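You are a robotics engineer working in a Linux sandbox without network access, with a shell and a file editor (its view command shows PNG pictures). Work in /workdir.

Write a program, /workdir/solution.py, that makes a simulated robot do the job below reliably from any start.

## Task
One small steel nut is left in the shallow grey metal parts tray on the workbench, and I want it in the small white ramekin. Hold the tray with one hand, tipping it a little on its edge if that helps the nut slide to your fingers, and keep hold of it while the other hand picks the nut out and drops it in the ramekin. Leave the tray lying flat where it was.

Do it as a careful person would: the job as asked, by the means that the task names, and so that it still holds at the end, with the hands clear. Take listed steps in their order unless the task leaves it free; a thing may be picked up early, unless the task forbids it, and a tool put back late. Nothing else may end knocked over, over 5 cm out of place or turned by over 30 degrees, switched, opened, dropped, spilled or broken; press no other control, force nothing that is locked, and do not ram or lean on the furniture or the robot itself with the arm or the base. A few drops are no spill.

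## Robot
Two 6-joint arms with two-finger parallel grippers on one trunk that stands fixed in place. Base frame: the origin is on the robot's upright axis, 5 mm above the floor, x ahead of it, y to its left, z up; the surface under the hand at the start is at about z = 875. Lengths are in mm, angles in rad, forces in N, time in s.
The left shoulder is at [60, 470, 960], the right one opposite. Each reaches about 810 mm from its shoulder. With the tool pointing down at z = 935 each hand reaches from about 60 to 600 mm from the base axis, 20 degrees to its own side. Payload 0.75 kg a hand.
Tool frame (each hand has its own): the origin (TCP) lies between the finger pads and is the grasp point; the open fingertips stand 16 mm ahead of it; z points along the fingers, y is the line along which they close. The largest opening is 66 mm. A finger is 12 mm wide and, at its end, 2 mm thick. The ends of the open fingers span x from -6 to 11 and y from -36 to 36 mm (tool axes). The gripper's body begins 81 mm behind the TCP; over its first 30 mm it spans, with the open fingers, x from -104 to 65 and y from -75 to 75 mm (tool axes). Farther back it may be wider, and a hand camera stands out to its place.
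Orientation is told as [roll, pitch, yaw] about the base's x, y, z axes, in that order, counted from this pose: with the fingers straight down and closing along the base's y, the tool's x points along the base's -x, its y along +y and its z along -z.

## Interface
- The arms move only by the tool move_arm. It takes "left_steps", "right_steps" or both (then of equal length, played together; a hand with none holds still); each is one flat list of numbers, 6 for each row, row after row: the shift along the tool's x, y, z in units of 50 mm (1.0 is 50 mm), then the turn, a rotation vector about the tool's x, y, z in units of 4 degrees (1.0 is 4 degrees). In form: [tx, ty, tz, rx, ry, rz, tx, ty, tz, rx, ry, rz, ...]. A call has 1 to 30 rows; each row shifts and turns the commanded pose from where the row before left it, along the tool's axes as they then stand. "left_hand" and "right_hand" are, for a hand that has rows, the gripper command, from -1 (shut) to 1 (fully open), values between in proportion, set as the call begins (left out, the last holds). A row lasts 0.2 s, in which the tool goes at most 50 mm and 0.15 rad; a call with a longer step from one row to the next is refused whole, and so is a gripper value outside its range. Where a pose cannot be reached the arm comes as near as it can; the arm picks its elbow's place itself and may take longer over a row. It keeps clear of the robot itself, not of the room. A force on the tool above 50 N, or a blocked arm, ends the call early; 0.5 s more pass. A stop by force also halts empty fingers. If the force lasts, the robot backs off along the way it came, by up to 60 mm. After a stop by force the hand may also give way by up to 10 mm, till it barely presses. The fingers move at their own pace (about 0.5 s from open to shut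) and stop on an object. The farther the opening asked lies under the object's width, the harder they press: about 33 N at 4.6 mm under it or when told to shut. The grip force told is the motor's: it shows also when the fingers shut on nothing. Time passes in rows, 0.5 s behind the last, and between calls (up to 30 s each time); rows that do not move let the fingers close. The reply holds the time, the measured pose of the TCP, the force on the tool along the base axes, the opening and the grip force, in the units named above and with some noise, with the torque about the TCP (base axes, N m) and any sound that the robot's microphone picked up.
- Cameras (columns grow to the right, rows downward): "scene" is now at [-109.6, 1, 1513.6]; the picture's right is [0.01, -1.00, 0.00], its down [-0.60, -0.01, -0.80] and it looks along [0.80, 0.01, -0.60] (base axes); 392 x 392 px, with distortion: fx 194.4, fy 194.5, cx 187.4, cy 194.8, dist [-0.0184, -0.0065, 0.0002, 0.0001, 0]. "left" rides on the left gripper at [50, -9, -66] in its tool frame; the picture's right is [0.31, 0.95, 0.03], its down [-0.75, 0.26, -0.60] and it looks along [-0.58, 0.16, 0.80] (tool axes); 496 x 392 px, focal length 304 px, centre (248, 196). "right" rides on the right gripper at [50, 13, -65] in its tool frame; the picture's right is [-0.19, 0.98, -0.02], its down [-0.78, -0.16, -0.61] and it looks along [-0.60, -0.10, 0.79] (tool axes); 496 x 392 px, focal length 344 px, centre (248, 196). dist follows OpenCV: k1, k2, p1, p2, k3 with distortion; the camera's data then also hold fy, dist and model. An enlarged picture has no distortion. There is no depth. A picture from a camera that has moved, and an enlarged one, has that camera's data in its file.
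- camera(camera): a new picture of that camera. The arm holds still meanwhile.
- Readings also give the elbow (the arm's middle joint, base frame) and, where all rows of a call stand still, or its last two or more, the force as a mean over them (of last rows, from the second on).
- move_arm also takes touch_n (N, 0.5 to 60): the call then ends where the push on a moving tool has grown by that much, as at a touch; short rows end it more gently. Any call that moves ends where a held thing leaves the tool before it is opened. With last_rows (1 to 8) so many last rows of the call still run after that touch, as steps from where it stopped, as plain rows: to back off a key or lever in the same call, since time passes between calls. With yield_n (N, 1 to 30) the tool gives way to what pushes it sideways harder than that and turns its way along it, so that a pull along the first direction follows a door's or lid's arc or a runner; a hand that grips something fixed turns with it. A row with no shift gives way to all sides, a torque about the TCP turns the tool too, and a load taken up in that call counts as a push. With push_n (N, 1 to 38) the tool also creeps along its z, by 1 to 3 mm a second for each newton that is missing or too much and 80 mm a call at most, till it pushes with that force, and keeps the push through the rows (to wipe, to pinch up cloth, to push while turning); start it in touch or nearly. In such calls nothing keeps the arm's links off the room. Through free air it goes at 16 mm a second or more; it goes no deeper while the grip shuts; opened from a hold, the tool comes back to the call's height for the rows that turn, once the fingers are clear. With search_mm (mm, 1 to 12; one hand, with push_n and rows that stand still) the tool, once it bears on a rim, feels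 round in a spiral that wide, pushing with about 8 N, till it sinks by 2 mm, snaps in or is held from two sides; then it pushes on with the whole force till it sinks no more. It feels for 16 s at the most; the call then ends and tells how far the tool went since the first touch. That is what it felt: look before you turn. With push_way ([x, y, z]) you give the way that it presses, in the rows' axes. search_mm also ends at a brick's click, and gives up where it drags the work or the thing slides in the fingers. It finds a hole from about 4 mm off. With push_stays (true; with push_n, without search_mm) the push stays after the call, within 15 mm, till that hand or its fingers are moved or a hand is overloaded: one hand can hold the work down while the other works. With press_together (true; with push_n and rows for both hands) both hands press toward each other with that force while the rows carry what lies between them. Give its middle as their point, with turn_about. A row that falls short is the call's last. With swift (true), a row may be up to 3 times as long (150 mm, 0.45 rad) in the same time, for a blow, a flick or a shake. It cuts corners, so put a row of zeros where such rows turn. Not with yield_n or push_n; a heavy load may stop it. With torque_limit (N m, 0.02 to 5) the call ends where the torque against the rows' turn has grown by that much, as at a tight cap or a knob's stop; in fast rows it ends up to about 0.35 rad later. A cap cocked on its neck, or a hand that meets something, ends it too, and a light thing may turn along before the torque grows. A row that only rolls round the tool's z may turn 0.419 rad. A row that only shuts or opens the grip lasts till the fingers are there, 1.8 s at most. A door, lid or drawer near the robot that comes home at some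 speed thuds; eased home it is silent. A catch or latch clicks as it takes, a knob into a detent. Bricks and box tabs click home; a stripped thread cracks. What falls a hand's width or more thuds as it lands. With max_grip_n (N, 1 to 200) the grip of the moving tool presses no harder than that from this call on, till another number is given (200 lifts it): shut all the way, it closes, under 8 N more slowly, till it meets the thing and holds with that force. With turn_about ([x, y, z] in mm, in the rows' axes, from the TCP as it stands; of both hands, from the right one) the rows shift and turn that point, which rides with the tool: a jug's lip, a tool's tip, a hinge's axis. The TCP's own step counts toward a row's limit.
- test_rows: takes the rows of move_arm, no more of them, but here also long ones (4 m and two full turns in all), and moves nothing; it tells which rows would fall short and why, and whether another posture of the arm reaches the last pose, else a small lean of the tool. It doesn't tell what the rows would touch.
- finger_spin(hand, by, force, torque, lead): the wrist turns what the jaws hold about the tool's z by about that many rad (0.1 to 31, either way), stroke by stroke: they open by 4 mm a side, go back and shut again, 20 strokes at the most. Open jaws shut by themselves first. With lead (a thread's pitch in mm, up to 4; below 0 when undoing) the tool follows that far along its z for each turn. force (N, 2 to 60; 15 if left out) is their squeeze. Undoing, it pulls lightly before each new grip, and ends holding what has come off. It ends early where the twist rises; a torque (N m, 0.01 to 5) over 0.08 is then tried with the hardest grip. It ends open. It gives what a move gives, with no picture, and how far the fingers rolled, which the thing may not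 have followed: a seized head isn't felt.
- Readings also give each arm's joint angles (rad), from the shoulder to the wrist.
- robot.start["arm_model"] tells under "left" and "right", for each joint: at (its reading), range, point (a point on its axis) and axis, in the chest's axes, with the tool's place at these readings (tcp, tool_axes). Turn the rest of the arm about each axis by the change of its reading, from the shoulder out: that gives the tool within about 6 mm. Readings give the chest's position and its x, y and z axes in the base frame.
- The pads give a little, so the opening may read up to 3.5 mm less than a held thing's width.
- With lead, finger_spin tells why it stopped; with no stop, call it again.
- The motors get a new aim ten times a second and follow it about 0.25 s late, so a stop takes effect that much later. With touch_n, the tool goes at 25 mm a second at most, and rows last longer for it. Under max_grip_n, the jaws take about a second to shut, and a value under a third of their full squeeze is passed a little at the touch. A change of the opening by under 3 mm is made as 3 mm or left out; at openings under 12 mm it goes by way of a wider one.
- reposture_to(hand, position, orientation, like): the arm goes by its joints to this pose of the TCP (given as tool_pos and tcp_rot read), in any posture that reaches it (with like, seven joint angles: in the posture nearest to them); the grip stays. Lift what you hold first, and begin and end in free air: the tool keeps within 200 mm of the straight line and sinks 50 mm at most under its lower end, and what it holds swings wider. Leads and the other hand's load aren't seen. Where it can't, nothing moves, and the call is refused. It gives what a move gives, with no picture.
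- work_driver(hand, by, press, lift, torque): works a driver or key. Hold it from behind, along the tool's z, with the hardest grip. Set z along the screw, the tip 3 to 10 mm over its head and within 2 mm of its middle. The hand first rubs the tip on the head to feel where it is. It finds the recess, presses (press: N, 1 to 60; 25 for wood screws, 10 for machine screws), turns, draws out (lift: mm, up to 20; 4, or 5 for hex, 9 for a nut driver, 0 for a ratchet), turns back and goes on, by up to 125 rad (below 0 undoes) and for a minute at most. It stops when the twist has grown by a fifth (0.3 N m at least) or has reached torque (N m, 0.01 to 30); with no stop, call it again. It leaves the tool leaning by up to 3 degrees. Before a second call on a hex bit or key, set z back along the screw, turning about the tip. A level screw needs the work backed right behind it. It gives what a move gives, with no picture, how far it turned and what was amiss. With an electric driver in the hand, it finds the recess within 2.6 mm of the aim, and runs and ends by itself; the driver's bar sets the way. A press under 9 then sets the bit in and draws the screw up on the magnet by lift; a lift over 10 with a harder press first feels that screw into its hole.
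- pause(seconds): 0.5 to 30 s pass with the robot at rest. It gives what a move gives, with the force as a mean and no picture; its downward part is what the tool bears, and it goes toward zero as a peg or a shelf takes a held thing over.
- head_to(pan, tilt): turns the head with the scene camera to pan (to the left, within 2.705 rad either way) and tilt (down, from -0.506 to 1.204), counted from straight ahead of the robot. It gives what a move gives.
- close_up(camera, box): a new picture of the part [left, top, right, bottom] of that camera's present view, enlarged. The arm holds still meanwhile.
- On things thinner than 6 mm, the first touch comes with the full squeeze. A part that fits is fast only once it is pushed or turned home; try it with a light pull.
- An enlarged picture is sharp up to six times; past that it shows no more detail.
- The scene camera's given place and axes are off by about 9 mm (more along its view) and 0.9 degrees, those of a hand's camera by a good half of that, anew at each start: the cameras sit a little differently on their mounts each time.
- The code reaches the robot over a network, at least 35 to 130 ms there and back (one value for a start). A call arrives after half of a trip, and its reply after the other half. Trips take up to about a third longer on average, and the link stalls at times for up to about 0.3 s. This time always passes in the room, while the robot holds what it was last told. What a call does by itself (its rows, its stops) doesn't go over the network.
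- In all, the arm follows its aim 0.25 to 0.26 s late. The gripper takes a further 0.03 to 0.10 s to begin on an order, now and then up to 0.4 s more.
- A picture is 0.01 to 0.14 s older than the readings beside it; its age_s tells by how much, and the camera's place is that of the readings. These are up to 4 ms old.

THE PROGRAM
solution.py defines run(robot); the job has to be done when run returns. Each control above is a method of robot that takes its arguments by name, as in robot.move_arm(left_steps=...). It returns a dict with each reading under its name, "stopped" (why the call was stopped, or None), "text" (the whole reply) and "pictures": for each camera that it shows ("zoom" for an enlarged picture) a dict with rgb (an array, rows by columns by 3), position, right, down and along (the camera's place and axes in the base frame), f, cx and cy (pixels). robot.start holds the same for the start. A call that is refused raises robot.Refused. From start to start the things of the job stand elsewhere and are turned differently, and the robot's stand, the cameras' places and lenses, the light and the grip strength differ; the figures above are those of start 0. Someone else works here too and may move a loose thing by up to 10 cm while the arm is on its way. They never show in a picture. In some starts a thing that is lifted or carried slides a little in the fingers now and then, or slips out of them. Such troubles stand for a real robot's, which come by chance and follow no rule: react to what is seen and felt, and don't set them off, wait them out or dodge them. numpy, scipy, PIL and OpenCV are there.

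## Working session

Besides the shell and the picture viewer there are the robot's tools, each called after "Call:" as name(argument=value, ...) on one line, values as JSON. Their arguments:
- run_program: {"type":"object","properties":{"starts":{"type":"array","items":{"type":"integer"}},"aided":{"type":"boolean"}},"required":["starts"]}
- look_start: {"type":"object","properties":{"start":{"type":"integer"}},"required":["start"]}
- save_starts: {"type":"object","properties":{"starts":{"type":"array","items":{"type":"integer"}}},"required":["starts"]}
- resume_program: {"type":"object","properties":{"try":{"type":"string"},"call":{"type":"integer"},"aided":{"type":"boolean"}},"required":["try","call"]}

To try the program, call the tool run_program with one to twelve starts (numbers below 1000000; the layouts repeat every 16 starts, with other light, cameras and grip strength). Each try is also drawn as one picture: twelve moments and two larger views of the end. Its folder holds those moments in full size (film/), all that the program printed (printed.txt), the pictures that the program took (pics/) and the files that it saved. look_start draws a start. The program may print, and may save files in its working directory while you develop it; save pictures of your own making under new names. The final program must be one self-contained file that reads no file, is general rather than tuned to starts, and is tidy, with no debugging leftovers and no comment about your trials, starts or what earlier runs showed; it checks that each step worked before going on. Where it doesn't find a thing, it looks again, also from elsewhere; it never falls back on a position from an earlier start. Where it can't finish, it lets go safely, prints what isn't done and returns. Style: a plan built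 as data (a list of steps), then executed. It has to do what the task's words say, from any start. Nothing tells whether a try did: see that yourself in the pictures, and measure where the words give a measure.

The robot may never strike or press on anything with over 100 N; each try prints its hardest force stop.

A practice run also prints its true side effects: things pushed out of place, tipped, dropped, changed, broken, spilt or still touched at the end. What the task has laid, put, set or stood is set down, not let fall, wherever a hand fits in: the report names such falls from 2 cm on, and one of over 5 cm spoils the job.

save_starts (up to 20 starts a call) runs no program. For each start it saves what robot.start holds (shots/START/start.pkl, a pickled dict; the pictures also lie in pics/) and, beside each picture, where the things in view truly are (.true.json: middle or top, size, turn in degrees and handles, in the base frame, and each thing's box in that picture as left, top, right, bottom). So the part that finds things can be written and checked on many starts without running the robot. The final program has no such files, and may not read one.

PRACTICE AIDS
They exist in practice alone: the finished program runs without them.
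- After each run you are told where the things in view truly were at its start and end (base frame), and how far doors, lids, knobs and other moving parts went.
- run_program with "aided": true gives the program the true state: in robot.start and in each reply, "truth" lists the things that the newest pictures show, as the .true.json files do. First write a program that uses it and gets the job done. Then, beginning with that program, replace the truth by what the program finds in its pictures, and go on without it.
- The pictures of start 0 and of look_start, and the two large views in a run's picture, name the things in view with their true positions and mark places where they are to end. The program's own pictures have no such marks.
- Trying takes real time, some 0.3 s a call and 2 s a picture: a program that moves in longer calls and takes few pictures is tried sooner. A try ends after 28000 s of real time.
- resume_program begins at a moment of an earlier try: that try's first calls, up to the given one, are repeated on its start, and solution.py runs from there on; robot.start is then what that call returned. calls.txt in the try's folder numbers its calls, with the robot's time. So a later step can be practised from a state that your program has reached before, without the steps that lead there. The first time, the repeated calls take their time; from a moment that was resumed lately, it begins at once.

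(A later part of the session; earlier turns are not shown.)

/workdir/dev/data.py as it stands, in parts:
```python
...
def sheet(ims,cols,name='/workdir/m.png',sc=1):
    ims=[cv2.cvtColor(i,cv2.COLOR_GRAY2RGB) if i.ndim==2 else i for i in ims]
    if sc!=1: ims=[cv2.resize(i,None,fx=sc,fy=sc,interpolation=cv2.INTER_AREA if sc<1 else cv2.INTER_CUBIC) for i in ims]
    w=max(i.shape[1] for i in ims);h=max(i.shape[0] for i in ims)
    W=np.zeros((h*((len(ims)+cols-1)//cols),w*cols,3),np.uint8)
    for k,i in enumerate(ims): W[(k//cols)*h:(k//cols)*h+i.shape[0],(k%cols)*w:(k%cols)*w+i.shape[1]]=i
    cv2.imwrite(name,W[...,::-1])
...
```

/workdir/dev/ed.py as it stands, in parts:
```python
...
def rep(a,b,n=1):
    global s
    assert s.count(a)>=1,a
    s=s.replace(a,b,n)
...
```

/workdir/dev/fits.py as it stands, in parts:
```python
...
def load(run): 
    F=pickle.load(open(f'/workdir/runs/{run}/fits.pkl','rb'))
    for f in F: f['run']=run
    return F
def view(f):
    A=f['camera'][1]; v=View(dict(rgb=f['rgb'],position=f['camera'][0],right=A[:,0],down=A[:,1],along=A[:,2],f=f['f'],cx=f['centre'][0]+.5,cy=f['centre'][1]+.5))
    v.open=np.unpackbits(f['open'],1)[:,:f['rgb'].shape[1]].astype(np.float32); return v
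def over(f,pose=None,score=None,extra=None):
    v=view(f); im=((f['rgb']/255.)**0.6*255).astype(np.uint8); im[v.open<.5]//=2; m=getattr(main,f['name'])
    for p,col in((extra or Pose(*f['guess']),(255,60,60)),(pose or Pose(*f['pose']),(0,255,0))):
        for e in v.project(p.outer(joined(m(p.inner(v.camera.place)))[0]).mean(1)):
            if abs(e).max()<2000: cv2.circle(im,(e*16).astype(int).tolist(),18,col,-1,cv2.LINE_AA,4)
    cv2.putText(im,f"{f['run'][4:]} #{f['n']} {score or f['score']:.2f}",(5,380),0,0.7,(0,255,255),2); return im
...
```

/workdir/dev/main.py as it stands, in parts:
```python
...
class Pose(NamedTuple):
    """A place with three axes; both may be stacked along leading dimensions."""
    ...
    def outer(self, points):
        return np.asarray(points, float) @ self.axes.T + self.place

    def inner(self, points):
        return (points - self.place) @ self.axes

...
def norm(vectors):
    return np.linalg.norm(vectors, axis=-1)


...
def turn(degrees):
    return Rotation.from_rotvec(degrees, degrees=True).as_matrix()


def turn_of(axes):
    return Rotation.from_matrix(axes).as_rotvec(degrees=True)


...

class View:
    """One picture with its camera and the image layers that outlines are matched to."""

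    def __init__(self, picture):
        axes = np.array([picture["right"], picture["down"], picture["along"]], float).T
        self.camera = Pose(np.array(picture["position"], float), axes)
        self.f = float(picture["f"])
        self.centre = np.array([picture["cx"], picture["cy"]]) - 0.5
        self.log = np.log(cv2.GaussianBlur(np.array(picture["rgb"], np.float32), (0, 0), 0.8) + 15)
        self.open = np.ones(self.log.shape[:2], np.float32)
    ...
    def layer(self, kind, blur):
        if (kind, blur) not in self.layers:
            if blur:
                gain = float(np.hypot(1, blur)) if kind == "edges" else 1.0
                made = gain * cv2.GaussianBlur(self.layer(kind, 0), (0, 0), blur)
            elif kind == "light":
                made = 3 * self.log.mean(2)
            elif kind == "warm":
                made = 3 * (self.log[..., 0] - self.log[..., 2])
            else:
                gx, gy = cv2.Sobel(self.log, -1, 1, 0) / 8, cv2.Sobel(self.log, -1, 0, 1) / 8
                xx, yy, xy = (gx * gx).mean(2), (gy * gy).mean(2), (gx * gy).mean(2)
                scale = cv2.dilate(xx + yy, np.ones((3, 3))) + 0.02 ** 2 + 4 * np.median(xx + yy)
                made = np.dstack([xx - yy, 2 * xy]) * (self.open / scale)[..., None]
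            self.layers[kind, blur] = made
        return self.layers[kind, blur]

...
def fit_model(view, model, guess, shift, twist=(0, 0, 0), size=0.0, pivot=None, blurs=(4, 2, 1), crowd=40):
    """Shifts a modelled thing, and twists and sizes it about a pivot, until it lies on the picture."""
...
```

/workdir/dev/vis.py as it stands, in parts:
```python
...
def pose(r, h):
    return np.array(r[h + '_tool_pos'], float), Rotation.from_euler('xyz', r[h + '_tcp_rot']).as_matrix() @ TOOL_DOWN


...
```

```bash
cd /workdir; cat dev/wrap.py dev/fits.py dev/ed.py
```

```text
import pickle as _pk, sys as _sys, copy as _copy
np.set_printoptions(suppress=True, precision=1, linewidth=220)
_L = None; _FITS = []; _N = [0]
def _P(*a): print(*a, file=_L, flush=True)
_vi = View.__init__
def _vinit(s, p): _vi(s, p); s.rgb = np.array(p["rgb"]); s.n = _N[0]
View.__init__ = _vinit
_fm = fit_model
def fit_model(view, model, guess, *a, **k):
    f = _fm(view, model, guess, *a, **k); name = model.__name__
    _FITS.append(dict(n=view.n, name=name, rgb=view.rgb, camera=tuple(view.camera), f=view.f, centre=view.centre, open=np.packbits(view.open > .5, 1),
                      guess=tuple(guess), pose=tuple(f.pose), score=f.score, a=a, k=k))
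    if name != "nut_model": _P(f"    #{view.n} fit {name} {f.score:.2f}", f.pose.place - guess.place, turn_of(f.pose.axes @ guess.axes.T))
    return f
_fn = find_nut
def find_nut(view, *a):
    k = len(_FITS); f = _fn(view, *a)
    _P(f"    #{view.n} nut", [round(x["score"], 2) for x in _FITS[k:]], f.pose and f.pose.place); return f
_dr = Hand.drive
def _drive(s, t, *a, **k):
    try: _dr(s, t, *a, **k)
    finally: _P(f"    #{_N[0]} {s.name} to", t.place, "err", s.tip.place - t.place, "F", np.round(s.readings[s.name + "_force"]), "w", s.width, "d", round(stretch(s.name, s.read_tip)))
Hand.drive = _drive
_se = Hand.settle
def _settle(s, *a):
    _se(s, *a); _P("        shift", s.shift, "twist", turn_of(s.twist))
Hand.settle = _settle
_bs = Job.best_stance
def _best(s):
    h, st = _bs(s); S = s.scene
    d = lambda t: f"{heading_of(-t.axes[:,0]):.0f}/{np.degrees(np.arcsin(-t.axes[2,0])):.0f}"
    _P("  STANCE", h.name, S.tray.inner(st.grip.place), d(st.grip), "slide", st.slide, "pick", d(st.pick), "drop", d(st.drop), "tray", S.tray.place, "ram", S.ramekin.place); return h, st
Job.best_stance = _best
_ex = execute
def execute(plan):
    for st in plan:
        _P("STEP", st.what)
        try: _ex([st])
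        except Setback as e: _P("SETBACK", e); raise
class _Proxy:
    def __init__(s, r): s._r = r; s.start = r.start; s.Refused = r.Refused
    def __getattr__(s, n):
        def call(**k):
            _N[0] += 1; r = getattr(s._r, n)(**k)
            extra = [l for l in r["text"].splitlines() if any(w in l for w in ("reach", "sound", "heard", "stopped", "thud"))]
            if extra: _P("    !!", extra)
            return r
        return call
_run = run
def run(robot):
    global _L
    _L = open("log.txt", "w")
    try: _run(_Proxy(robot))
    finally: _pk.dump(_FITS, open("fits.pkl", "wb"))
import sys,pickle,main
from main import *; from data import sheet
np.set_printoptions(suppress=True,precision=1,linewidth=200)
def load(run): 
    F=pickle.load(open(f'/workdir/runs/{run}/fits.pkl','rb'))
    for f in F: f['run']=run
    return F
def view(f):
    A=f['camera'][1]; v=View(dict(rgb=f['rgb'],position=f['camera'][0],right=A[:,0],down=A[:,1],along=A[:,2],f=f['f'],cx=f['centre'][0]+.5,cy=f['centre'][1]+.5))
    v.open=np.unpackbits(f['open'],1)[:,:f['rgb'].shape[1]].astype(np.float32); return v
def over(f,pose=None,score=None,extra=None):
    v=view(f); im=((f['rgb']/255.)**0.6*255).astype(np.uint8); im[v.open<.5]//=2; m=getattr(main,f['name'])
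    for p,col in((extra or Pose(*f['guess']),(255,60,60)),(pose or Pose(*f['pose']),(0,255,0))):
        for e in v.project(p.outer(joined(m(p.inner(v.camera.place)))[0]).mean(1)):
            if abs(e).max()<2000: cv2.circle(im,(e*16).astype(int).tolist(),18,col,-1,cv2.LINE_AA,4)
    cv2.putText(im,f"{f['run'][4:]} #{f['n']} {score or f['score']:.2f}",(5,380),0,0.7,(0,255,255),2); return im
if __name__=='__main__':
    ims=[]
    for a in sys.argv[2:]:
        run,ns=a.split(':'); F=load(run)
        for n in ns.split(','):
            c=[f for f in F if f['n']==int(n.rstrip('n')) and f['name']!='<lambda>' and (f['name']=='nut_model')==n.endswith('n')]; ims.append(over(max(c,key=lambda f:f['score'])))
    sheet(ims,min(len(ims),4 if float(sys.argv[1])<1 else 3),sc=float(sys.argv[1]))
import re
s=open('/workdir/dev/main.py').read()
def rep(a,b,n=1):
    global s
    assert s.count(a)>=1,a
    s=s.replace(a,b,n)
def between(a,b,new):
    global s
    i=s.index(a); j=s.index(b,i) if b else len(s); s=s[:i]+new+s[j:]
```

```bash
cd /workdir; head -110 runs/009_start4/log.txt | cut -c1-170
```

```text
    #0 fit <lambda> 0.68 [ 1.1  6.8 -7.5] [0. 0. 0.]
    #0 fit <lambda> 0.71 [ 8.   2.8 -3.4] [0. 0. 0.]
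STEP clear the view
    #1 right to [ 260.5 -233.6 1340. ] err [ 1.6  0.7 -9.2] F [-0.  2. -6.] w 65.9 d 520
STEP clear the view
    #2 left to [ 207.2  197.2 1340. ] err [-3.7 -1.1 -7.5] F [-2. -2. -7.] w 65.9 d 521
STEP find the tray and the ramekin
    #5 fit tray_model 0.52 [1.9 0.1 0. ] [0.  0.  2.2]
    #5 fit tray_model 0.31 [ 3.1 -3.1  0. ] [ 0.   0.  -2.1]
    #5 fit tray_model 0.22 [9.4 9.8 0. ] [0.  0.  2.1]
    #6 fit tray_model 0.62 [ 6.7 -1.5 -2.9] [0.  0.  1.1]
    #5 fit ramekin_model 0.70 [ 1.6 -2.1  0. ] [0. 0. 0.]
    #5 fit ramekin_model 0.39 [-0.6 -5.2  0. ] [0. 0. 0.]
    #5 fit ramekin_model 0.30 [-2.4 -5.2  0. ] [0. 0. 0.]
    #5 fit ramekin_model 0.42 [ 5.3 10.1  0. ] [0. 0. 0.]
    #7 fit ramekin_model 0.70 [-1.   0.1  0. ] [0. 0. 0.]
STEP find the nut
    #8 nut [0.58, 0.11, 0.19, 0.1] [ 615.6 -133.3  879.1]
  STANCE right [-19.4 -98.   13. ] -6/19 slide [-161.    63.5    0. ] pick -59/30 drop -40/21 tray [ 613.5 -163.4  875.1] ram [515.5  52.  875.1]
STEP take hold of the tray
    #9 right to [ 516.7 -139.6 1019.8] err [-0.2  6.9 16.4] F [-22. -18. -12.] w 65.9 d 587
    #10 fit <lambda> 0.52 [ 4.2  6.8 -6.4] [0. 0. 0.]
    #10 fit tray_model 0.69 [ 5.5 -4.3  1.5] [-1.3 -2.8 -2.8]
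        shift [ 0.9 -4.1  4. ] twist [-1.9  3.  -2.3]
    #11 right to [ 555.1 -256.   973.1] err [ -0.9  -1.9 -20.1] F [21. 13.  2.] w 42.1 d 523
    #12 right to [ 555.1 -256.   973.1] err [ 0.9 -2.9 -1.2] F [14.  8.  0.] w 42.1 d 522
    #13 right to [ 571.4 -257.7  925.9] err [ 0.   5.6 24.1] F [-0.  2.  6.] w 42.1 d 520
    #14 right to [ 571.4 -257.7  925.9] err [ 1.4 -0.3  1.1] F [4. 2. 7.] w 42.1 d 518
    #15 fit tray_model 0.55 [-0.5  0.2  0. ] [ 0.  0. -0.]
    #16 right to [ 584.5 -259.   888.1] err [-2.1 -1.6 -0.4] F [-2. -0.  5.] w 42.1 d 517
STEP bring the nut within reach
    #19 fit tray_model 0.51 [0.4 0.9 0. ] [ 0.   0.  -0.2]
    #20 right to [ 421.3 -198.   886.9] err [10.3 -1.1 -0.7] F [13.  9.  8.] w 2.7 d 431
    #21 fit tray_model 0.52 [ 3.2 -1.8  0. ] [ 0.   0.  -2.2]
    #22 right to [ 421.9 -197.4  886.2] err [0.5 0.4 0.1] F [13. 10.  9.] w 2.7 d 424
    #23 fit tray_model 0.51 [-2.7  1.2  0. ] [0.  0.  1.5]
STEP see that the ramekin is still there
    #25 fit tray_model 0.51 [0. 0. 0.] [0.  0.  0.1]
    #24 fit ramekin_model 0.70 [ 1.6 -2.   0. ] [0. 0. 0.]
    #24 fit ramekin_model 0.38 [-1.1 -4.8  0. ] [0. 0. 0.]
    #24 fit ramekin_model 0.41 [-1.2 10.   0. ] [0. 0. 0.]
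    #24 fit ramekin_model 0.30 [-3.2  1.1  0. ] [0. 0. 0.]
    #26 fit ramekin_model 0.70 [-1.1  0.2  0. ] [0. 0. 0.]
STEP pick the nut up
    #27 left to [ 388.1  -21.3 1028.6] err [ 4.8 -2.7 14.8] F [-19.  26. -14.] w 65.9 d 600
    #28 fit <lambda> 0.33 [ 7.  -6.1 -0.6] [0. 0. 0.]
    #28 fit tray_model 0.61 [ 18.5 -15.2 -12.4] [-0.7 -2.4 -2.1]
        shift [-13.1   5.9  20.7] twist [ 0.9  1.9 -2.5]
    #29 left to [436.3 -35.6 951. ] err [ -0.5   0.1 -13.7] F [ 14. -18.   3.] w 32.0 d 557
    #30 nut [0.28, 0.06, 0.08, 0.01] [467.4 -81.7 879.1]
SETBACK could not pick the nut up: the nut is not where it was seen
STEP clear the view
    #31 left to [435.8 -35.5 959.3] err [ -0.2   0.6 -11.2] F [-5.  5. -9.] w 32.0 d 562
    #32 left to [ 414.1    0.1 1015.1] err [ 1.6 -0.9  3.7] F [ 16. -21.   3.] w 32.0 d 545
    #33 left to [ 246.9  222.7 1340. ] err [-4.6  8.   6.1] F [  1.   0. -11.] w 32.0 d 502
STEP find the tray and the ramekin
    #35 fit tray_model 0.51 [-0.8  0.5  0. ] [0.  0.  0.3]
    #34 fit ramekin_model 0.70 [ 1.6 -1.9  0. ] [0. 0. 0.]
    #34 fit ramekin_model 0.38 [-1.2 -5.   0. ] [0. 0. 0.]
    #34 fit ramekin_model 0.41 [ 5.4 10.1  0. ] [0. 0. 0.]
    #34 fit ramekin_model 0.30 [-3.3  1.   0. ] [0. 0. 0.]
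    #36 fit ramekin_model 0.70 [-1.1  0.1  0. ] [0. 0. 0.]
STEP find the nut
    #37 nut [0.51, 0.15, 0.08, 0.1] [458.8 -70.2 879.1]
  STANCE right [ -21.3 -100.6   11.2] -4/20 slide [-5.5  0.8  0. ] pick -56/30 drop -44/20 tray [453.7 -99.1 875.1] ram [515.6  52.2 875.1]
STEP bring the nut within reach
    #38 fit tray_model 0.51 [0.1 0.  0. ] [ 0.  0. -0.]
STEP see that the ramekin is still there
    #40 fit tray_model 0.51 [-0. -0.  0.] [ 0.  0. -0.]
    #39 fit ramekin_model 0.70 [ 1.6 -2.   0. ] [0. 0. 0.]
    #39 fit ramekin_model 0.38 [-1.2 -4.9  0. ] [0. 0. 0.]
    #39 fit ramekin_model 0.31 [-2.3  1.5  0. ] [0. 0. 0.]
    #39 fit ramekin_model 0.41 [5.4 9.8 0. ] [0. 0. 0.]
    #41 fit ramekin_model 0.70 [-1.   0.1  0. ] [0. 0. 0.]
STEP pick the nut up
    #42 left to [ 384.7  -23.  1028.4] err [-1.2  2.4 11.2] F [-16.  27. -14.] w 65.9 d 593
    #43 fit <lambda> 0.43 [ 3.4 -4.   2.3] [0. 0. 0.]
    #43 fit tray_model 0.58 [ 24.7 -17.8 -19.3] [-1.3 -6.2 -1.9]
        shift [-6.3  6.5 34.7] twist [ 3.6  4.6 -3.2]
    #44 left to [436.6 -37.  950.9] err [ 0.7 -6.4 -0.4] F [ 5. -7.  6.] w 32.0 d 543
    #45 nut [0.07, 0.02, 0.02, 0.04] [473.9 -87.8 879.1]
SETBACK could not pick the nut up: the nut is not where it was seen
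STEP clear the view
    #46 left to [437.3 -43.4 972.4] err [ -1.4   3.1 -18.2] F [-8. 12. -7.] w 32.0 d 546
    #47 left to [ 416.9  -12.  1015.1] err [ 0.4 -3.7 -4.7] F [ 13. -20.   1.] w 32.0 d 529
    #48 left to [ 243.7  220.3 1340. ] err [-6.5  8.7  3.7] F [  1.  -1. -10.] w 32.0 d 475
STEP find the tray and the ramekin
    #50 fit tray_model 0.51 [-0.6  0.4  0. ] [0.  0.  0.2]
    #49 fit ramekin_model 0.70 [ 1.6 -1.9  0. ] [0. 0. 0.]
    #49 fit ramekin_model 0.38 [-0.7 -5.1  0. ] [0. 0. 0.]
    #49 fit ramekin_model 0.41 [-1.4 10.3  0. ] [0. 0. 0.]
    #49 fit ramekin_model 0.30 [-3.4  0.9  0. ] [0. 0. 0.]
    #51 fit ramekin_model 0.70 [-1.1  0.1  0. ] [0. 0. 0.]
STEP find the nut
    #52 nut [0.48, 0.07, 0.19, 0.08] [458.2 -69.9 879.1]
  STANCE right [ -21.4 -100.7   11.2] -4/20 slide [0. 0. 0.] pick -61/26 drop -42/20 tray [453.1 -98.7 875.1] ram [515.5  52.2 875.1]
STEP bring the nut within reach
    #53 fit tray_model 0.51 [0. 0. 0.] [ 0.  0. -0.]
STEP see that the ramekin is still there
    #55 fit tray_model 0.51 [ 0. -0.  0.] [0. 0. 0.]
    #54 fit ramekin_model 0.71 [ 1.6 -2.   0. ] [0. 0. 0.]
    #54 fit ramekin_model 0.38 [-0.7 -5.1  0. ] [0. 0. 0.]
    #54 fit ramekin_model 0.40 [-1.5  9.9  0. ] [0. 0. 0.]
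    #54 fit ramekin_model 0.30 [-3.5  0.8  0. ] [0. 0. 0.]
    #56 fit ramekin_model 0.70 [-1.   0.2  0. ] [0. 0. 0.]
STEP pick the nut up
    #57 left to [ 389.9  -18.3 1028.7] err [-1.8 -4.1 12. ] F [-19.  26. -13.] w 65.9 d 598
    #58 fit <lambda> 0.39 [ 2.8 -3.8  3.1] [0. 0. 0.]
    #58 fit tray_model 0.61 [ 18.6 -16.  -12.8] [-0.7 -2.8 -2.1]
        shift [-12.2   6.7  21.8] twist [ 1.4  1.9 -2.7]
```

```bash
cd /workdir; grep -n "STEP pick" runs/009_start106/log.txt | head -3; grep STANCE runs/009_start106/log.txt | head -3;  awk '/STEP pick/{c++} c==1' runs/009_start106/log.txt | head -60 | cut -c1-170
```

```text
47:STEP pick the nut up
112:STEP pick the nut up
178:STEP pick the nut up
  STANCE right [ -0.1 -98.   13. ] 6/20 slide [-20.   19.2   0. ] pick -43/30 drop -20/23 tray [568.8 -41.  868.6] ram [355.7 158.6 868.6]
  STANCE right [ -1.7 -98.1   9.1] 6/21 slide [-6.1  4.1  0. ] pick -42/30 drop -20/22 tray [547.6 -20.3 868.6] ram [355.8 158.7 868.6]
  STANCE right [ -1.4 -97.9   9.1] 6/20 slide [-2.8  2.5  0. ] pick -42/30 drop -22/23 tray [546.4 -20.2 868.6] ram [355.8 158.5 868.6]
STEP pick the nut up
    #30 left to [ 434.5   55.3 1014.3] err [ 1.2 -5.8 13.8] F [-19.  21. -12.] w 65.9 d 600
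    #31 fit <lambda> 0.47 [-0.1 -2.1  0.7] [0. 0. 0.]
    #31 fit tray_model 0.56 [  5.8   2.4 -10.2] [-2.2  1.5 -0.1]
        shift [-7.9  5.8  7.2] twist [-2.6  0.5  0.5]
    #32 left to [517.5  34.7 944.4] err [ 0.6  1.5 -4.3] F [ 9. -8.  4.] w 32.0 d 562
    #33 nut [0.6, 0.2, 0.18, 0.01] [544.3  -3.1 872.6]
    #34 left to [527.9  12.4 914.1] err [-0.8  4.1  4.7] F [-19.  18.  -3.] w 32.0 d 571
    #35 nut [0.63, 0.15, 0.05, 0.11] [545.5  -3.5 872.6]
    #36 left to [538.2   3.4 892.4] err [ 1.5 -1.3  0.5] F [-23.  22.  -3.] w 32.0 d 584
    #37 nut [0.68, 0.12, 0.15, 0.07] [548.3  -4.9 872.6]
    #38 left to [548.3  -4.9 869.1] err [ 3.3 -4.1 20.3] F [-20.  20.   8.] w 32.0 d 593
    #39 nut [0.68, 0.12, 0.12, 0.09] [543.4  -0.9 872.6]
    #40 left to [551.6  -9.1 905.4] err [ -3.1   2.2 -21.4] F [-24.  24.  -3.] w 32.0 d 596
    #41 left to [532.2   9.1 925.8] err [ -0.4   0.1 -25.4] F [ 25. -23.   1.] w 32.0 d 578
    #42 left to [532.2   9.1 925.8] err [-0.2 -0.6  0.1] F [ 25. -22.   2.] w 32.0 d 577
    #43 left to [514.3  26.6 944.4] err [ 0.7 -2.6  3.6] F [ 22. -20.   2.] w 32.0 d 565
    #44 nut [0.59, 0.12, 0.12, 0.05] [535.7   4.8 872.6]
    #45 left to [519.4  20.2 914.1] err [-1.9  1.3 28.2] F [-2.  2.  4.] w 32.0 d 562
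    #46 left to [519.4  20.2 914.1] err [-1.9  1.3 -6.2] F [-21.  18.  -4.] w 32.0 d 564
    #47 nut [0.61, 0.16, 0.11, 0.01] [538.    2.8 872.6]
    #48 left to [530.7   9.6 892.4] err [-0.1  0.6 -0.1] F [-21.  19.  -2.] w 32.0 d 574
    #49 nut [0.66, 0.13, 0.14, 0.11] [538.5   2.1 872.6]
    #50 left to [538.5   2.1 869.1] err [ 2.9 -1.5 14.5] F [-19.  19.   7.] w 32.0 d 581
    #51 nut [0.69, 0.13, 0.18, 0.06] [533.    5.2 872.6]
    #52 left to [541.4   0.6 899.7] err [ -0.9   0.6 -15.5] F [-23.  22.  -2.] w 32.0 d 585
    #53 left to [522.3  18.5 920.3] err [  0.5  -0.3 -22.7] F [ 23. -22.   1.] w 32.0 d 568
    #54 left to [522.3  18.5 920.3] err [-0.6  0.4 -0.8] F [ 22. -22.   1.] w 32.0 d 564
    #55 left to [503.9  32.7 944.4] err [1.9 0.6 2.4] F [ 20. -18.   0.] w 32.0 d 554
    #56 nut [0.57, 0.18, 0.02, 0.04] [531.9   8.2 872.6]
    #57 left to [515.5  23.6 914.1] err [-2.1  2.8 20.9] F [-17.  17.  -2.] w 32.0 d 559
    #58 left to [515.5  23.6 914.1] err [ 0.2 -0.6  1.7] F [-19.  18.  -3.] w 32.0 d 561
    #59 nut [0.62, 0.16, 0.02, 0.11] [532.1   7.2 872.6]
    #60 left to [524.8  14.  892.4] err [-1.6  0.8 -0.9] F [-20.  18.  -0.] w 32.0 d 568
    #61 nut [0.66, 0.15, 0.17, 0.11] [532.4   6.5 872.6]
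    #62 left to [532.4   6.5 869.1] err [ 4.  -2.5  8.6] F [-21.  21.   2.] w 32.0 d 578
    #63 nut [0.69, 0.17, 0.21, 0.09] [529.3   8.3 872.6]
    #64 left to [536.4   4.  897.1] err [ -1.9   1.2 -13.3] F [-19.  18.  -4.] w 32.0 d 581
    #65 left to [517.6  21.4 918.1] err [  1.2  -0.5 -21.2] F [ 23. -21.  -0.] w 32.0 d 565
    #66 left to [517.6  21.4 918.1] err [-0.   0.9  0.1] F [ 16. -15.  -2.] w 32.0 d 562
SETBACK could not pick the nut up: the fingers do not get round it
STEP clear the view
    #67 left to [517.6  22.3 940.2] err [-2.2  1.6 -4. ] F [-0.  1. -7.] w 32.0 d 566
    #68 left to [ 478.    58.9 1008.6] err [ 1.5 -1.7  8.1] F [ 18. -16.   4.] w 32.0 d 546
    #69 left to [ 281.   252.6 1340. ] err [-8.3  5.7  1.4] F [-1. -3. -9.] w 32.0 d 528
    #70 left to [ 237.8  216.1 1340. ] err [-6.1  6.9  8.3] F [ -3.   6. -18.] w 32.0 d 534
STEP find the tray and the ramekin
    #72 fit tray_model 0.56 [-1.4  1.7  0. ] [ 0.   0.  -0.4]
    #71 fit ramekin_model 0.82 [-3.7 -0.2  0. ] [0. 0. 0.]
    #71 fit ramekin_model 0.45 [ 0.2 -1.4  0. ] [0. 0. 0.]
    #71 fit ramekin_model 0.32 [9.3 4.  0. ] [0. 0. 0.]
    #71 fit ramekin_model 0.36 [4.1 2.1 0. ] [0. 0. 0.]
    #73 fit ramekin_model 0.70 [-1.5 -0.1  0. ] [0. 0. 0.]
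STEP find the nut
    #74 nut [0.55, 0.2, 0.16, 0.07] [545.4   9.6 872.6]
  STANCE right [ -1.7 -98.1   9.1] 6/21 slide [-6.1  4.1  0. ] pick -42/30 drop -20/22 tray [547.6 -20.3 868.6] ram [355.8 158.7 868.6]
STEP bring the nut within reach
    #75 fit tray_model 0.55 [-0.2 -0.2  0. ] [0. 0. 0.]
STEP see that the ramekin is still there
    #77 fit tray_model 0.55 [0.2 0.1 0. ] [ 0.   0.  -0.1]
```

```bash
cd /workdir/dev; python fits.py 0.8 009_start4:10,28,30n,43 009_start106:31,33n,35n,37n,39n,51n,61n,63n
```

```text
(no output)
```

View /workdir/m.png

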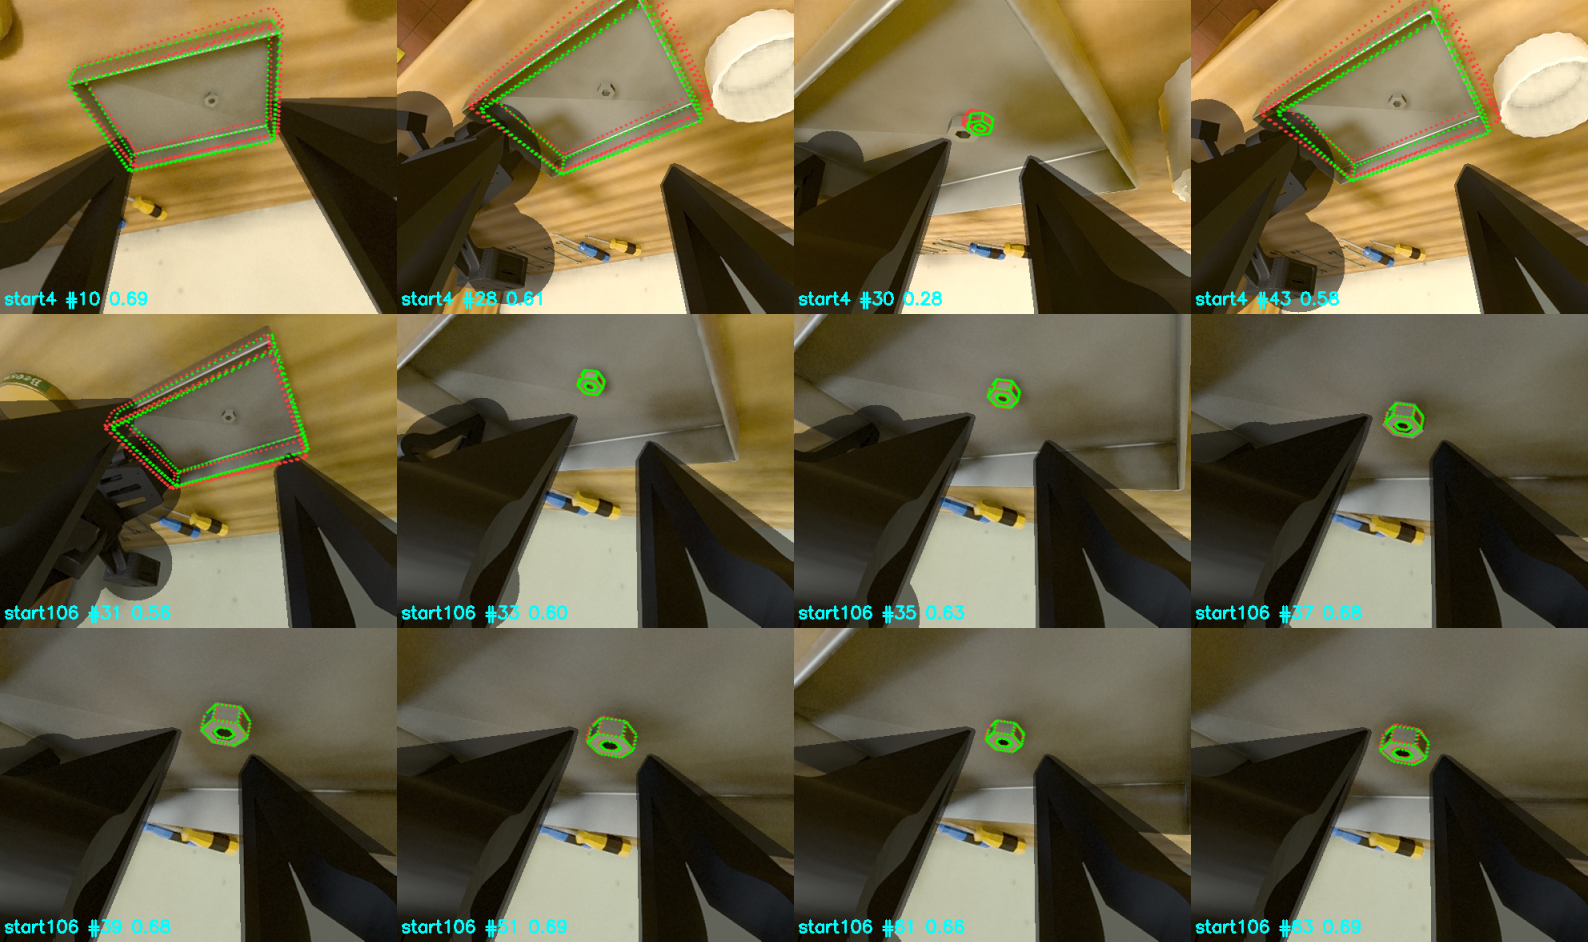

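```bash
cd /workdir/dev; cat > t7.py <<'E'
from fits import *
ims=[]
for run,n in (('009_start4',28),('009_start106',31)):
    f=[f for f in load(run) if f['n']==n and f['name']=='tray_model'][0]
    ims+= [((f['rgb']/255.)**0.6*255).astype(np.uint8)[:260,60:],over(f)[:260,60:]]
sheet(ims,2,sc=1.8)
E
python t7.py; cd ..; for r in runs/009_*; do echo $r; grep -B1 "shift" $r/log.txt | grep -v "^--" | head -8 | cut -c1-110; done; python - <<'E'
import json,glob
for f in sorted(glob.glob('/workdir/shots/*/pics/*scene*.true.json'))[:8]:
    d=json.load(open(f)); d=d if isinstance(d,list) else d.get('things',d)
    print([ (t.get('size')) for t in d if any(w in t['name'] for w in('tray','ramekin','nut'))])
E
```

```text
runs/009_start0
    #10 fit tray_model 0.62 [ 5.1 14.2 -9.2] [ 1.   0.1 -1.3]
        shift [ -5.2 -14.    9.2] twist [ 0.6 -0.2 -1.5]
    #25 fit tray_model 0.58 [ 3.4 -0.5 -1.3] [-0.8 -1.8  0.1]
        shift [ -3.1 -15.5  14.2] twist [ 0.9  1.8 -0.1]
    #53 fit ramekin_model 0.43 [ 1.2 -3.4  0.2] [0. 0. 0.]
        shift [ -4.3 -12.1   6.6] twist [ 0.9  1.8 -0.1]
    #56 fit ramekin_model 0.41 [ 0.9 -0.6 -0.1] [0. 0. 0.]
        shift [ -5.1 -11.5   6.6] twist [ 0.9  1.8 -0.1]
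runs/009_start106
    #14 fit tray_model 0.67 [  0.4 -15.5   4.6] [-4.4 -0.6  5.3]
        shift [ 2.4 14.9 -2.4] twist [-2.5  0.1  6.4]
    #31 fit tray_model 0.56 [  5.8   2.4 -10.2] [-2.2  1.5 -0.1]
        shift [-7.9  5.8  7.2] twist [-2.6  0.5  0.5]
    #80 fit tray_model 0.58 [  8.6   3.2 -13.2] [-2.1  0.3  0.5]
        shift [-6.5  6.9 12.6] twist [-1.6  1.2  0.8]
    #130 fit tray_model 0.58 [  7.3   3.2 -11.4] [-2.2  0.5  0.4]
        shift [-5.9  6.6 10.3] twist [-1.8  1.1  0.7]
runs/009_start108
    #10 fit tray_model 0.64 [-8.  16.7 -6.7] [ 2.6 -0.1 -3.8]
        shift [  9.7 -17.6   7.9] twist [ 1.8  0.  -4.3]
    #28 fit tray_model 0.63 [ 29.3  -2.3 -21.3] [ 0.3 -1.7 -1. ]
        shift [-15.4 -16.3  32.3] twist [ 1.1  0.9 -1.3]
    #44 fit tray_model 0.61 [ 8.2 -0.6 -1.8] [-0.3 -1.4 -1.1]
        shift [  3.7 -19.4  12.3] twist [ 0.6  1.1 -1.4]
    #70 fit ramekin_model 0.52 [-1.2 -1.1  0.7] [0. 0. 0.]
        shift [  4.9 -18.4   6.3] twist [ 0.6  1.1 -1.4]
runs/009_start111
    #14 fit tray_model 0.67 [-11.5 -25.5  -6.7] [-0.2  0.5 -1.2]
        shift [ 9.5 23.   6. ] twist [-0.4 -0.5 -1.1]
    #29 fit tray_model 0.59 [-0.7  0.2  1.8] [-1.6 -0.7 -1.2]
        shift [10.4 16.3  7.8] twist [-0.9  1.7 -1. ]
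    #56 fit ramekin_model 0.56 [2.9 0.7 0.8] [0. 0. 0.]
        shift [ 7.5 15.6  0.8] twist [-0.9  1.7 -1. ]
    #59 fit ramekin_model 0.50 [ 1.1 -0.7 -0.8] [0. 0. 0.]
        shift [ 6.4 16.3  1.6] twist [-0.9  1.7 -1. ]
runs/009_start4
    #10 fit tray_model 0.69 [ 5.5 -4.3  1.5] [-1.3 -2.8 -2.8]
        shift [ 0.9 -4.1  4. ] twist [-1.9  3.  -2.3]
    #28 fit tray_model 0.61 [ 18.5 -15.2 -12.4] [-0.7 -2.4 -2.1]
        shift [-13.1   5.9  20.7] twist [ 0.9  1.9 -2.5]
    #43 fit tray_model 0.58 [ 24.7 -17.8 -19.3] [-1.3 -6.2 -1.9]
        shift [-6.3  6.5 34.7] twist [ 3.6  4.6 -3.2]
    #58 fit tray_model 0.61 [ 18.6 -16.  -12.8] [-0.7 -2.8 -2.1]
        shift [-12.2   6.7  21.8] twist [ 1.4  1.9 -2.7]
runs/009_start5
    #10 fit tray_model 0.65 [28.9  1.3  2.3] [-3.1 -2.9  0.1]
        shift [-20.9  -9.8   4.2] twist [-2.9  2.9  1.1]
    #24 fit tray_model 0.58 [-1.4  0.4  1.6] [ 1.1 -1.8 -1.6]
        shift [-16.7  -8.8   3.1] twist [ 1.4 -0.1 -2.2]
    #39 fit ramekin_model 0.60 [-3.1 -1.6  1.4] [0. 0. 0.]
        shift [-13.6  -7.2  -2.5] twist [ 1.4 -0.1 -2.2]
    #41 fit ramekin_model 0.54 [ 0.4 -0.3 -0.3] [0. 0. 0.]
        shift [-14.   -6.9  -2.1] twist [ 1.4 -0.1 -2.2]
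[[200.0, 140.0, 30.0], [18.0, 16.0, 7.0], [84.0, 84.0, 42.0]]
[[200.0, 140.0, 30.0], [84.0, 84.0, 42.0]]
[[200.0, 140.0, 30.0], [84.0, 84.0, 42.0]]
[[200.0, 140.0, 30.0], [84.0, 84.0, 42.0]]
[[200.0, 140.0, 30.0], [84.0, 84.0, 42.0]]
[[200.0, 140.0, 30.0], [17.0, 15.0, 6.0], [84.0, 84.0, 42.0]]
[[200.0, 140.0, 30.0], [84.0, 84.0, 42.0]]
[[200.0, 140.0, 30.0], [18.0, 16.0, 7.0], [84.0, 84.0, 42.0]]
```

View /workdir/m.png

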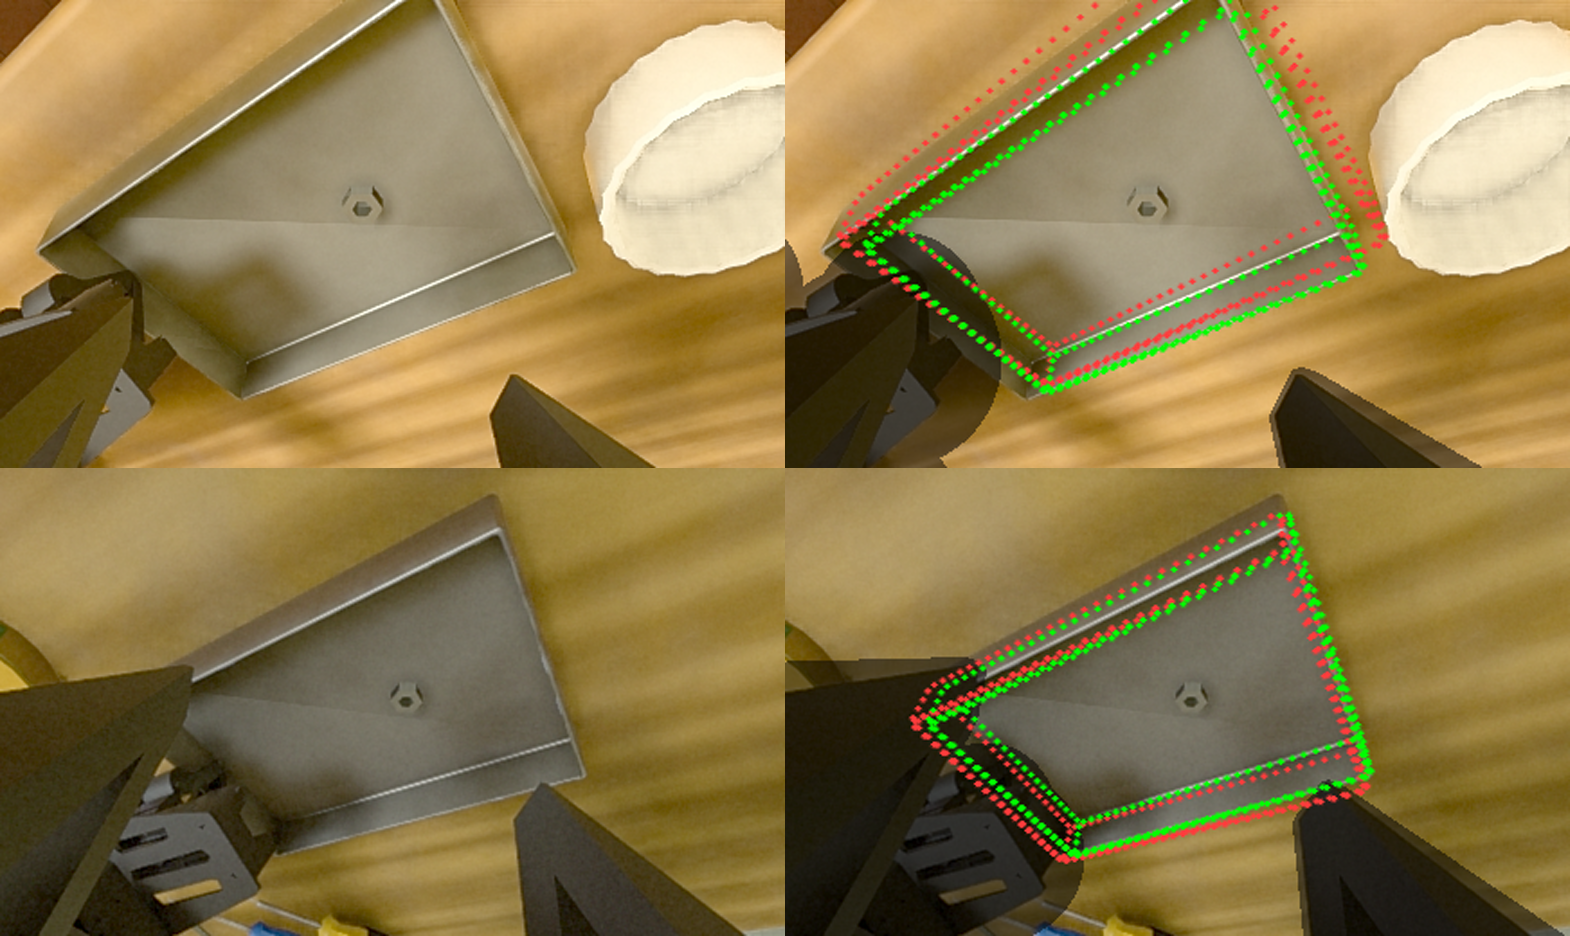

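```bash
cd /workdir/dev; cat > t8.py <<'E'
from fits import *
import glob,os,time
runs=[os.path.basename(r) for r in sorted(glob.glob('/workdir/runs/009_*'))]
H=[]
for r in runs:
    c=[f for f in load(r) if f['name']=='tray_model' and 'pivot' in f['k']]
    H+=c[:4]
pickle.dump(H,open('hv.pkl','wb')); print(len(H))
def lay(v,mode):
    gx, gy = cv2.Sobel(v.log, -1, 1, 0) / 8, cv2.Sobel(v.log, -1, 0, 1) / 8
    if mode:
        def sharp(g):
            small=cv2.medianBlur(cv2.resize(g,None,fx=1/mode,fy=1/mode,interpolation=cv2.INTER_AREA),5)
            return g-cv2.resize(small,g.shape[1::-1])
        gx,gy=sharp(gx),sharp(gy)
    xx, yy, xy = (gx * gx).mean(2), (gy * gy).mean(2), (gx * gy).mean(2)
    scale = cv2.dilate(xx + yy, np.ones((3, 3))) + 0.02 ** 2 + 4 * np.median(xx + yy)
    m=np.hypot(xx-yy,2*xy)/scale
    return np.dstack([(m*255).astype(np.uint8)]*3)
ims=[]
for run,n in (('009_start4',28),('009_start106',31),('009_start4',25)):
    f=[f for f in load(run) if f['n']==n and f['name']=='tray_model'][0]
    v=view(f); ims+=[cv2.resize(lay(v,m),(496,392)) for m in (0,2,3)]
sheet(ims,3,sc=1)
E
python t8.py
```

```text
17
```

View /workdir/m.png

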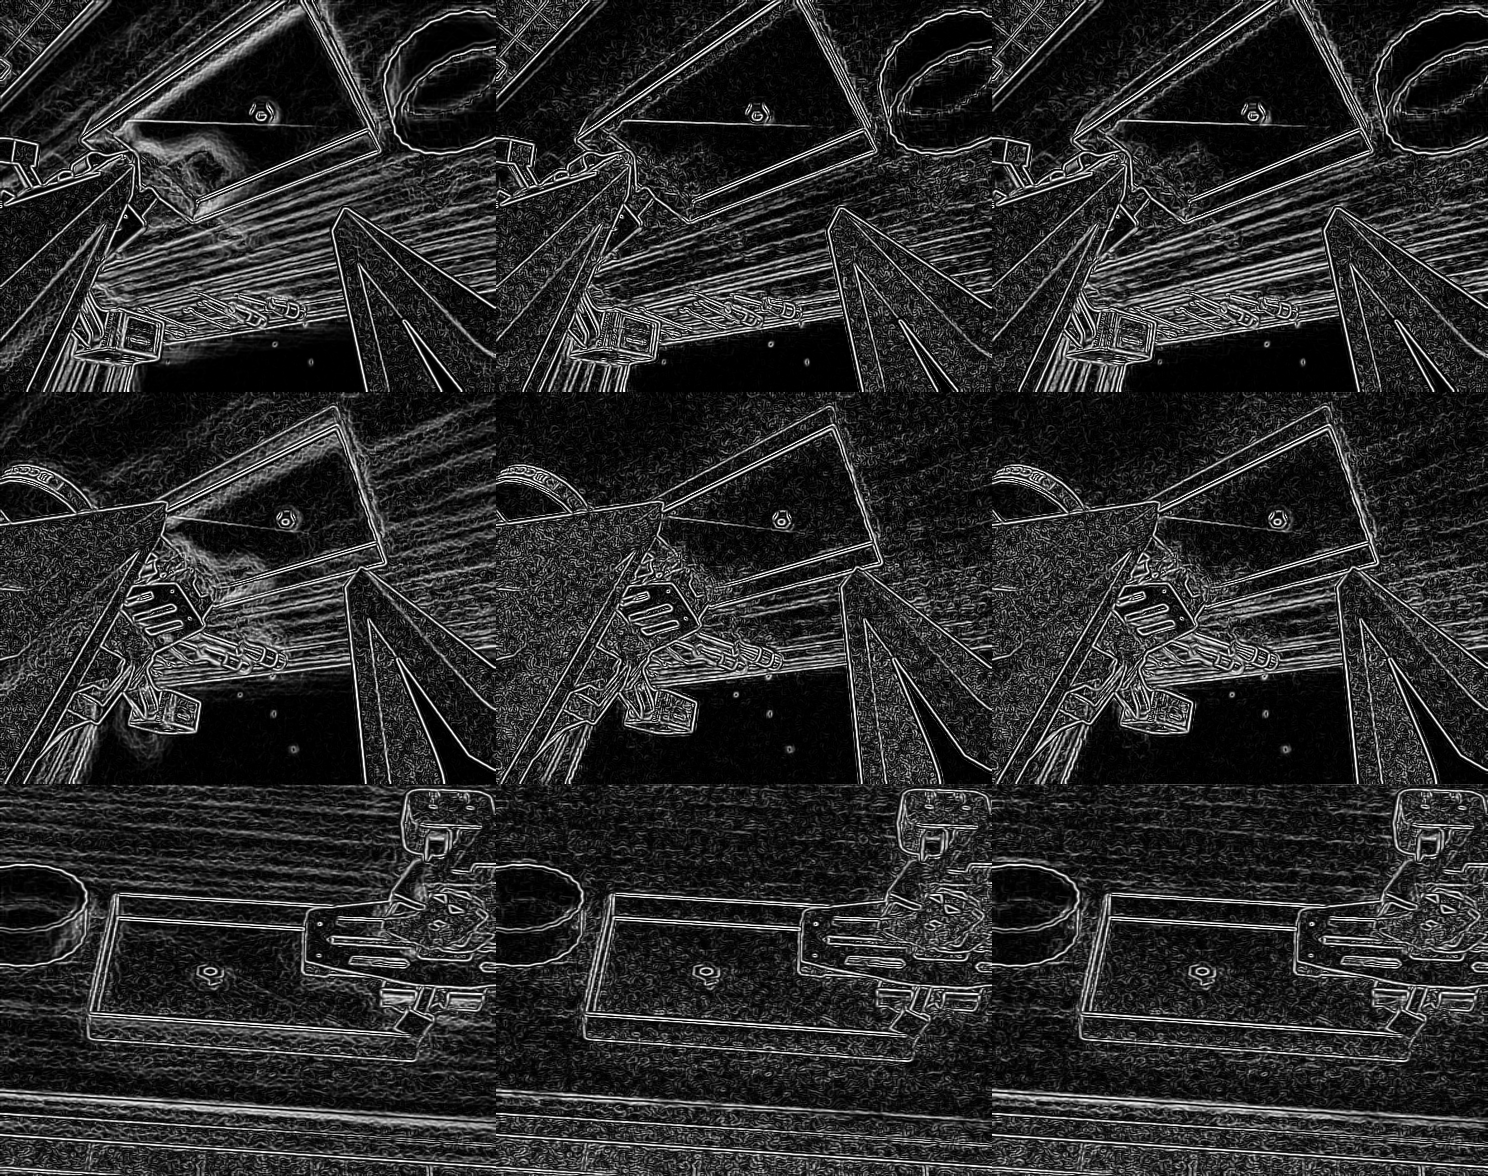

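```bash
cd /workdir/dev; cat > e1.py <<'E'
exec(open('ed.py').read())
rep('''class View:
''','''def sharp_slope(image, along_x):
    """An image's slope without the broad ramps that shadows and the grain of wood make."""
    slope = cv2.Sobel(image, -1, along_x, 1 - along_x) / 8
    ramps = cv2.medianBlur(cv2.resize(slope, None, fx=0.5, fy=0.5, interpolation=cv2.INTER_AREA), 5)
    return slope - cv2.resize(ramps, slope.shape[1::-1])


class View:
''')
rep("gx, gy = cv2.Sobel(self.log, -1, 1, 0) / 8, cv2.Sobel(self.log, -1, 0, 1) / 8","gx, gy = sharp_slope(self.log, 1), sharp_slope(self.log, 0)")
open('main.py','w').write(s)
E
python e1.py; cat > t9.py <<'E'
from fits import *
import time
H=pickle.load(open('hv.pkl','rb')); ims=[]
rng=np.random.default_rng(1)
for f in H:
    v=view(f); g=Pose(*f['guess']); t=time.time()
    r=fit_model(v,tray_model,g,*f['a'],**f['k']); t=time.time()-t
    piv=f['k']['pivot']; out=[]
    for k in range(6):
        d=rng.normal(0,1,6)*[11,11,8,2.5,2.5,3]; S=turn(d[3:])
        g2=Pose(piv+S@(r.pose.place-piv)+d[:3],S@r.pose.axes)
        r2=fit_model(v,tray_model,g2,*f['a'],**f['k'])
        out.append(f"{norm(r2.pose.inner(piv)-r.pose.inner(piv)):.0f}/{r2.score:.2f}")
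    print(f['run'],f['n'],f"{f['score']:.2f}->{r.score:.2f} {t:.1f}s",g.outer(r.pose.inner(piv))-piv,turn_of(r.pose.axes@g.axes.T),*out)
    ims.append(over(f,r.pose,r.score,r.pose))
sheet(ims[:16],4,sc=0.8)
E
python t9.py
```

```text
009_start0 10 0.62->0.56 0.6s [ -6.1 -14.2   7.8] [ 1.   0.5 -1.4] 0/0.56 0/0.55 0/0.55 0/0.55 0/0.55 0/0.56
009_start0 25 0.58->0.56 0.6s [ 0.7 -1.   3.6] [-0.5 -1.3  0.1] 39/0.44 2/0.54 5/0.54 38/0.44 4/0.54 33/0.42
009_start106 14 0.67->0.61 0.5s [ 1.9 14.2 -3.2] [-4.6 -0.3  5.2] 0/0.61 0/0.61 0/0.61 0/0.61 0/0.61 0/0.61
009_start106 31 0.56->0.55 0.6s [ 5.5 -8.   1.7] [-1.9  0.3 -0.2] 0/0.55 0/0.55 0/0.55 1/0.55 0/0.55 0/0.55
009_start106 80 0.58->0.54 0.6s [ 4.9 -7.9  1.7] [-2.1  0.5  0.2] 0/0.54 0/0.54 1/0.54 0/0.54 0/0.54 2/0.56
009_start106 130 0.58->0.53 0.6s [ 4.6 -7.6  1.2] [-2.1  0.6  0.2] 0/0.53 1/0.54 0/0.53 0/0.53 0/0.54 0/0.54
009_start108 10 0.64->0.60 0.6s [  8.7 -17.    6.7] [ 2.7  0.3 -3.7] 0/0.59 0/0.59 0/0.59 0/0.59 0/0.59 0/0.59
009_start108 28 0.63->0.57 0.6s [-6.4 -0.7  3.5] [ 0.2 -1.2 -1. ] 0/0.57 0/0.57 0/0.57 0/0.57 0/0.57 3/0.57
009_start108 44 0.61->0.54 0.6s [-6.1  0.5  2.9] [ 0.4 -1.2 -0.8] 0/0.53 0/0.54 0/0.54 0/0.54 0/0.54 1/0.54
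009_start111 14 0.67->0.62 0.6s [ 8.8 23.2  5.1] [-0.1  0.8 -1.1] 0/0.62 0/0.62 0/0.62 0/0.62 0/0.62 0/0.62
009_start111 29 0.59->0.54 0.6s [-1.1 -4.3 -2.1] [-1.3  0.4 -0.7] 0/0.54 1/0.54 7/0.50 18/0.36 0/0.54 1/0.54
009_start4 10 0.69->0.63 0.6s [-0.3 -3.7  2.8] [-1.1 -2.3 -2.8] 0/0.63 0/0.63 0/0.63 0/0.63 0/0.63 0/0.63
009_start4 28 0.61->0.59 0.6s [-0.9  4.4 -1.5] [-1.3 -1.5 -2.6] 0/0.59 0/0.59 0/0.59 0/0.59 0/0.59 0/0.59
009_start4 43 0.58->0.59 0.6s [-1.5  4.8 -1.3] [-1.2 -1.4 -2.7] 0/0.59 0/0.59 0/0.59 0/0.59 0/0.59 0/0.59
009_start4 58 0.61->0.59 0.6s [-0.9  5.3 -1.5] [-1.2 -1.5 -2.6] 0/0.59 0/0.59 0/0.59 0/0.59 1/0.59 0/0.59
009_start5 10 0.65->0.60 0.6s [-21.8 -10.6   2.9] [-3.2 -2.4 -0.1] 0/0.60 0/0.60 0/0.60 0/0.60 0/0.60 1/0.60
009_start5 24 0.58->0.58 0.6s [ 3.3 -0.8 -0.7] [ 0.2 -1.5 -2. ] 0/0.58 0/0.57 29/0.46 0/0.58 1/0.59 0/0.57
```

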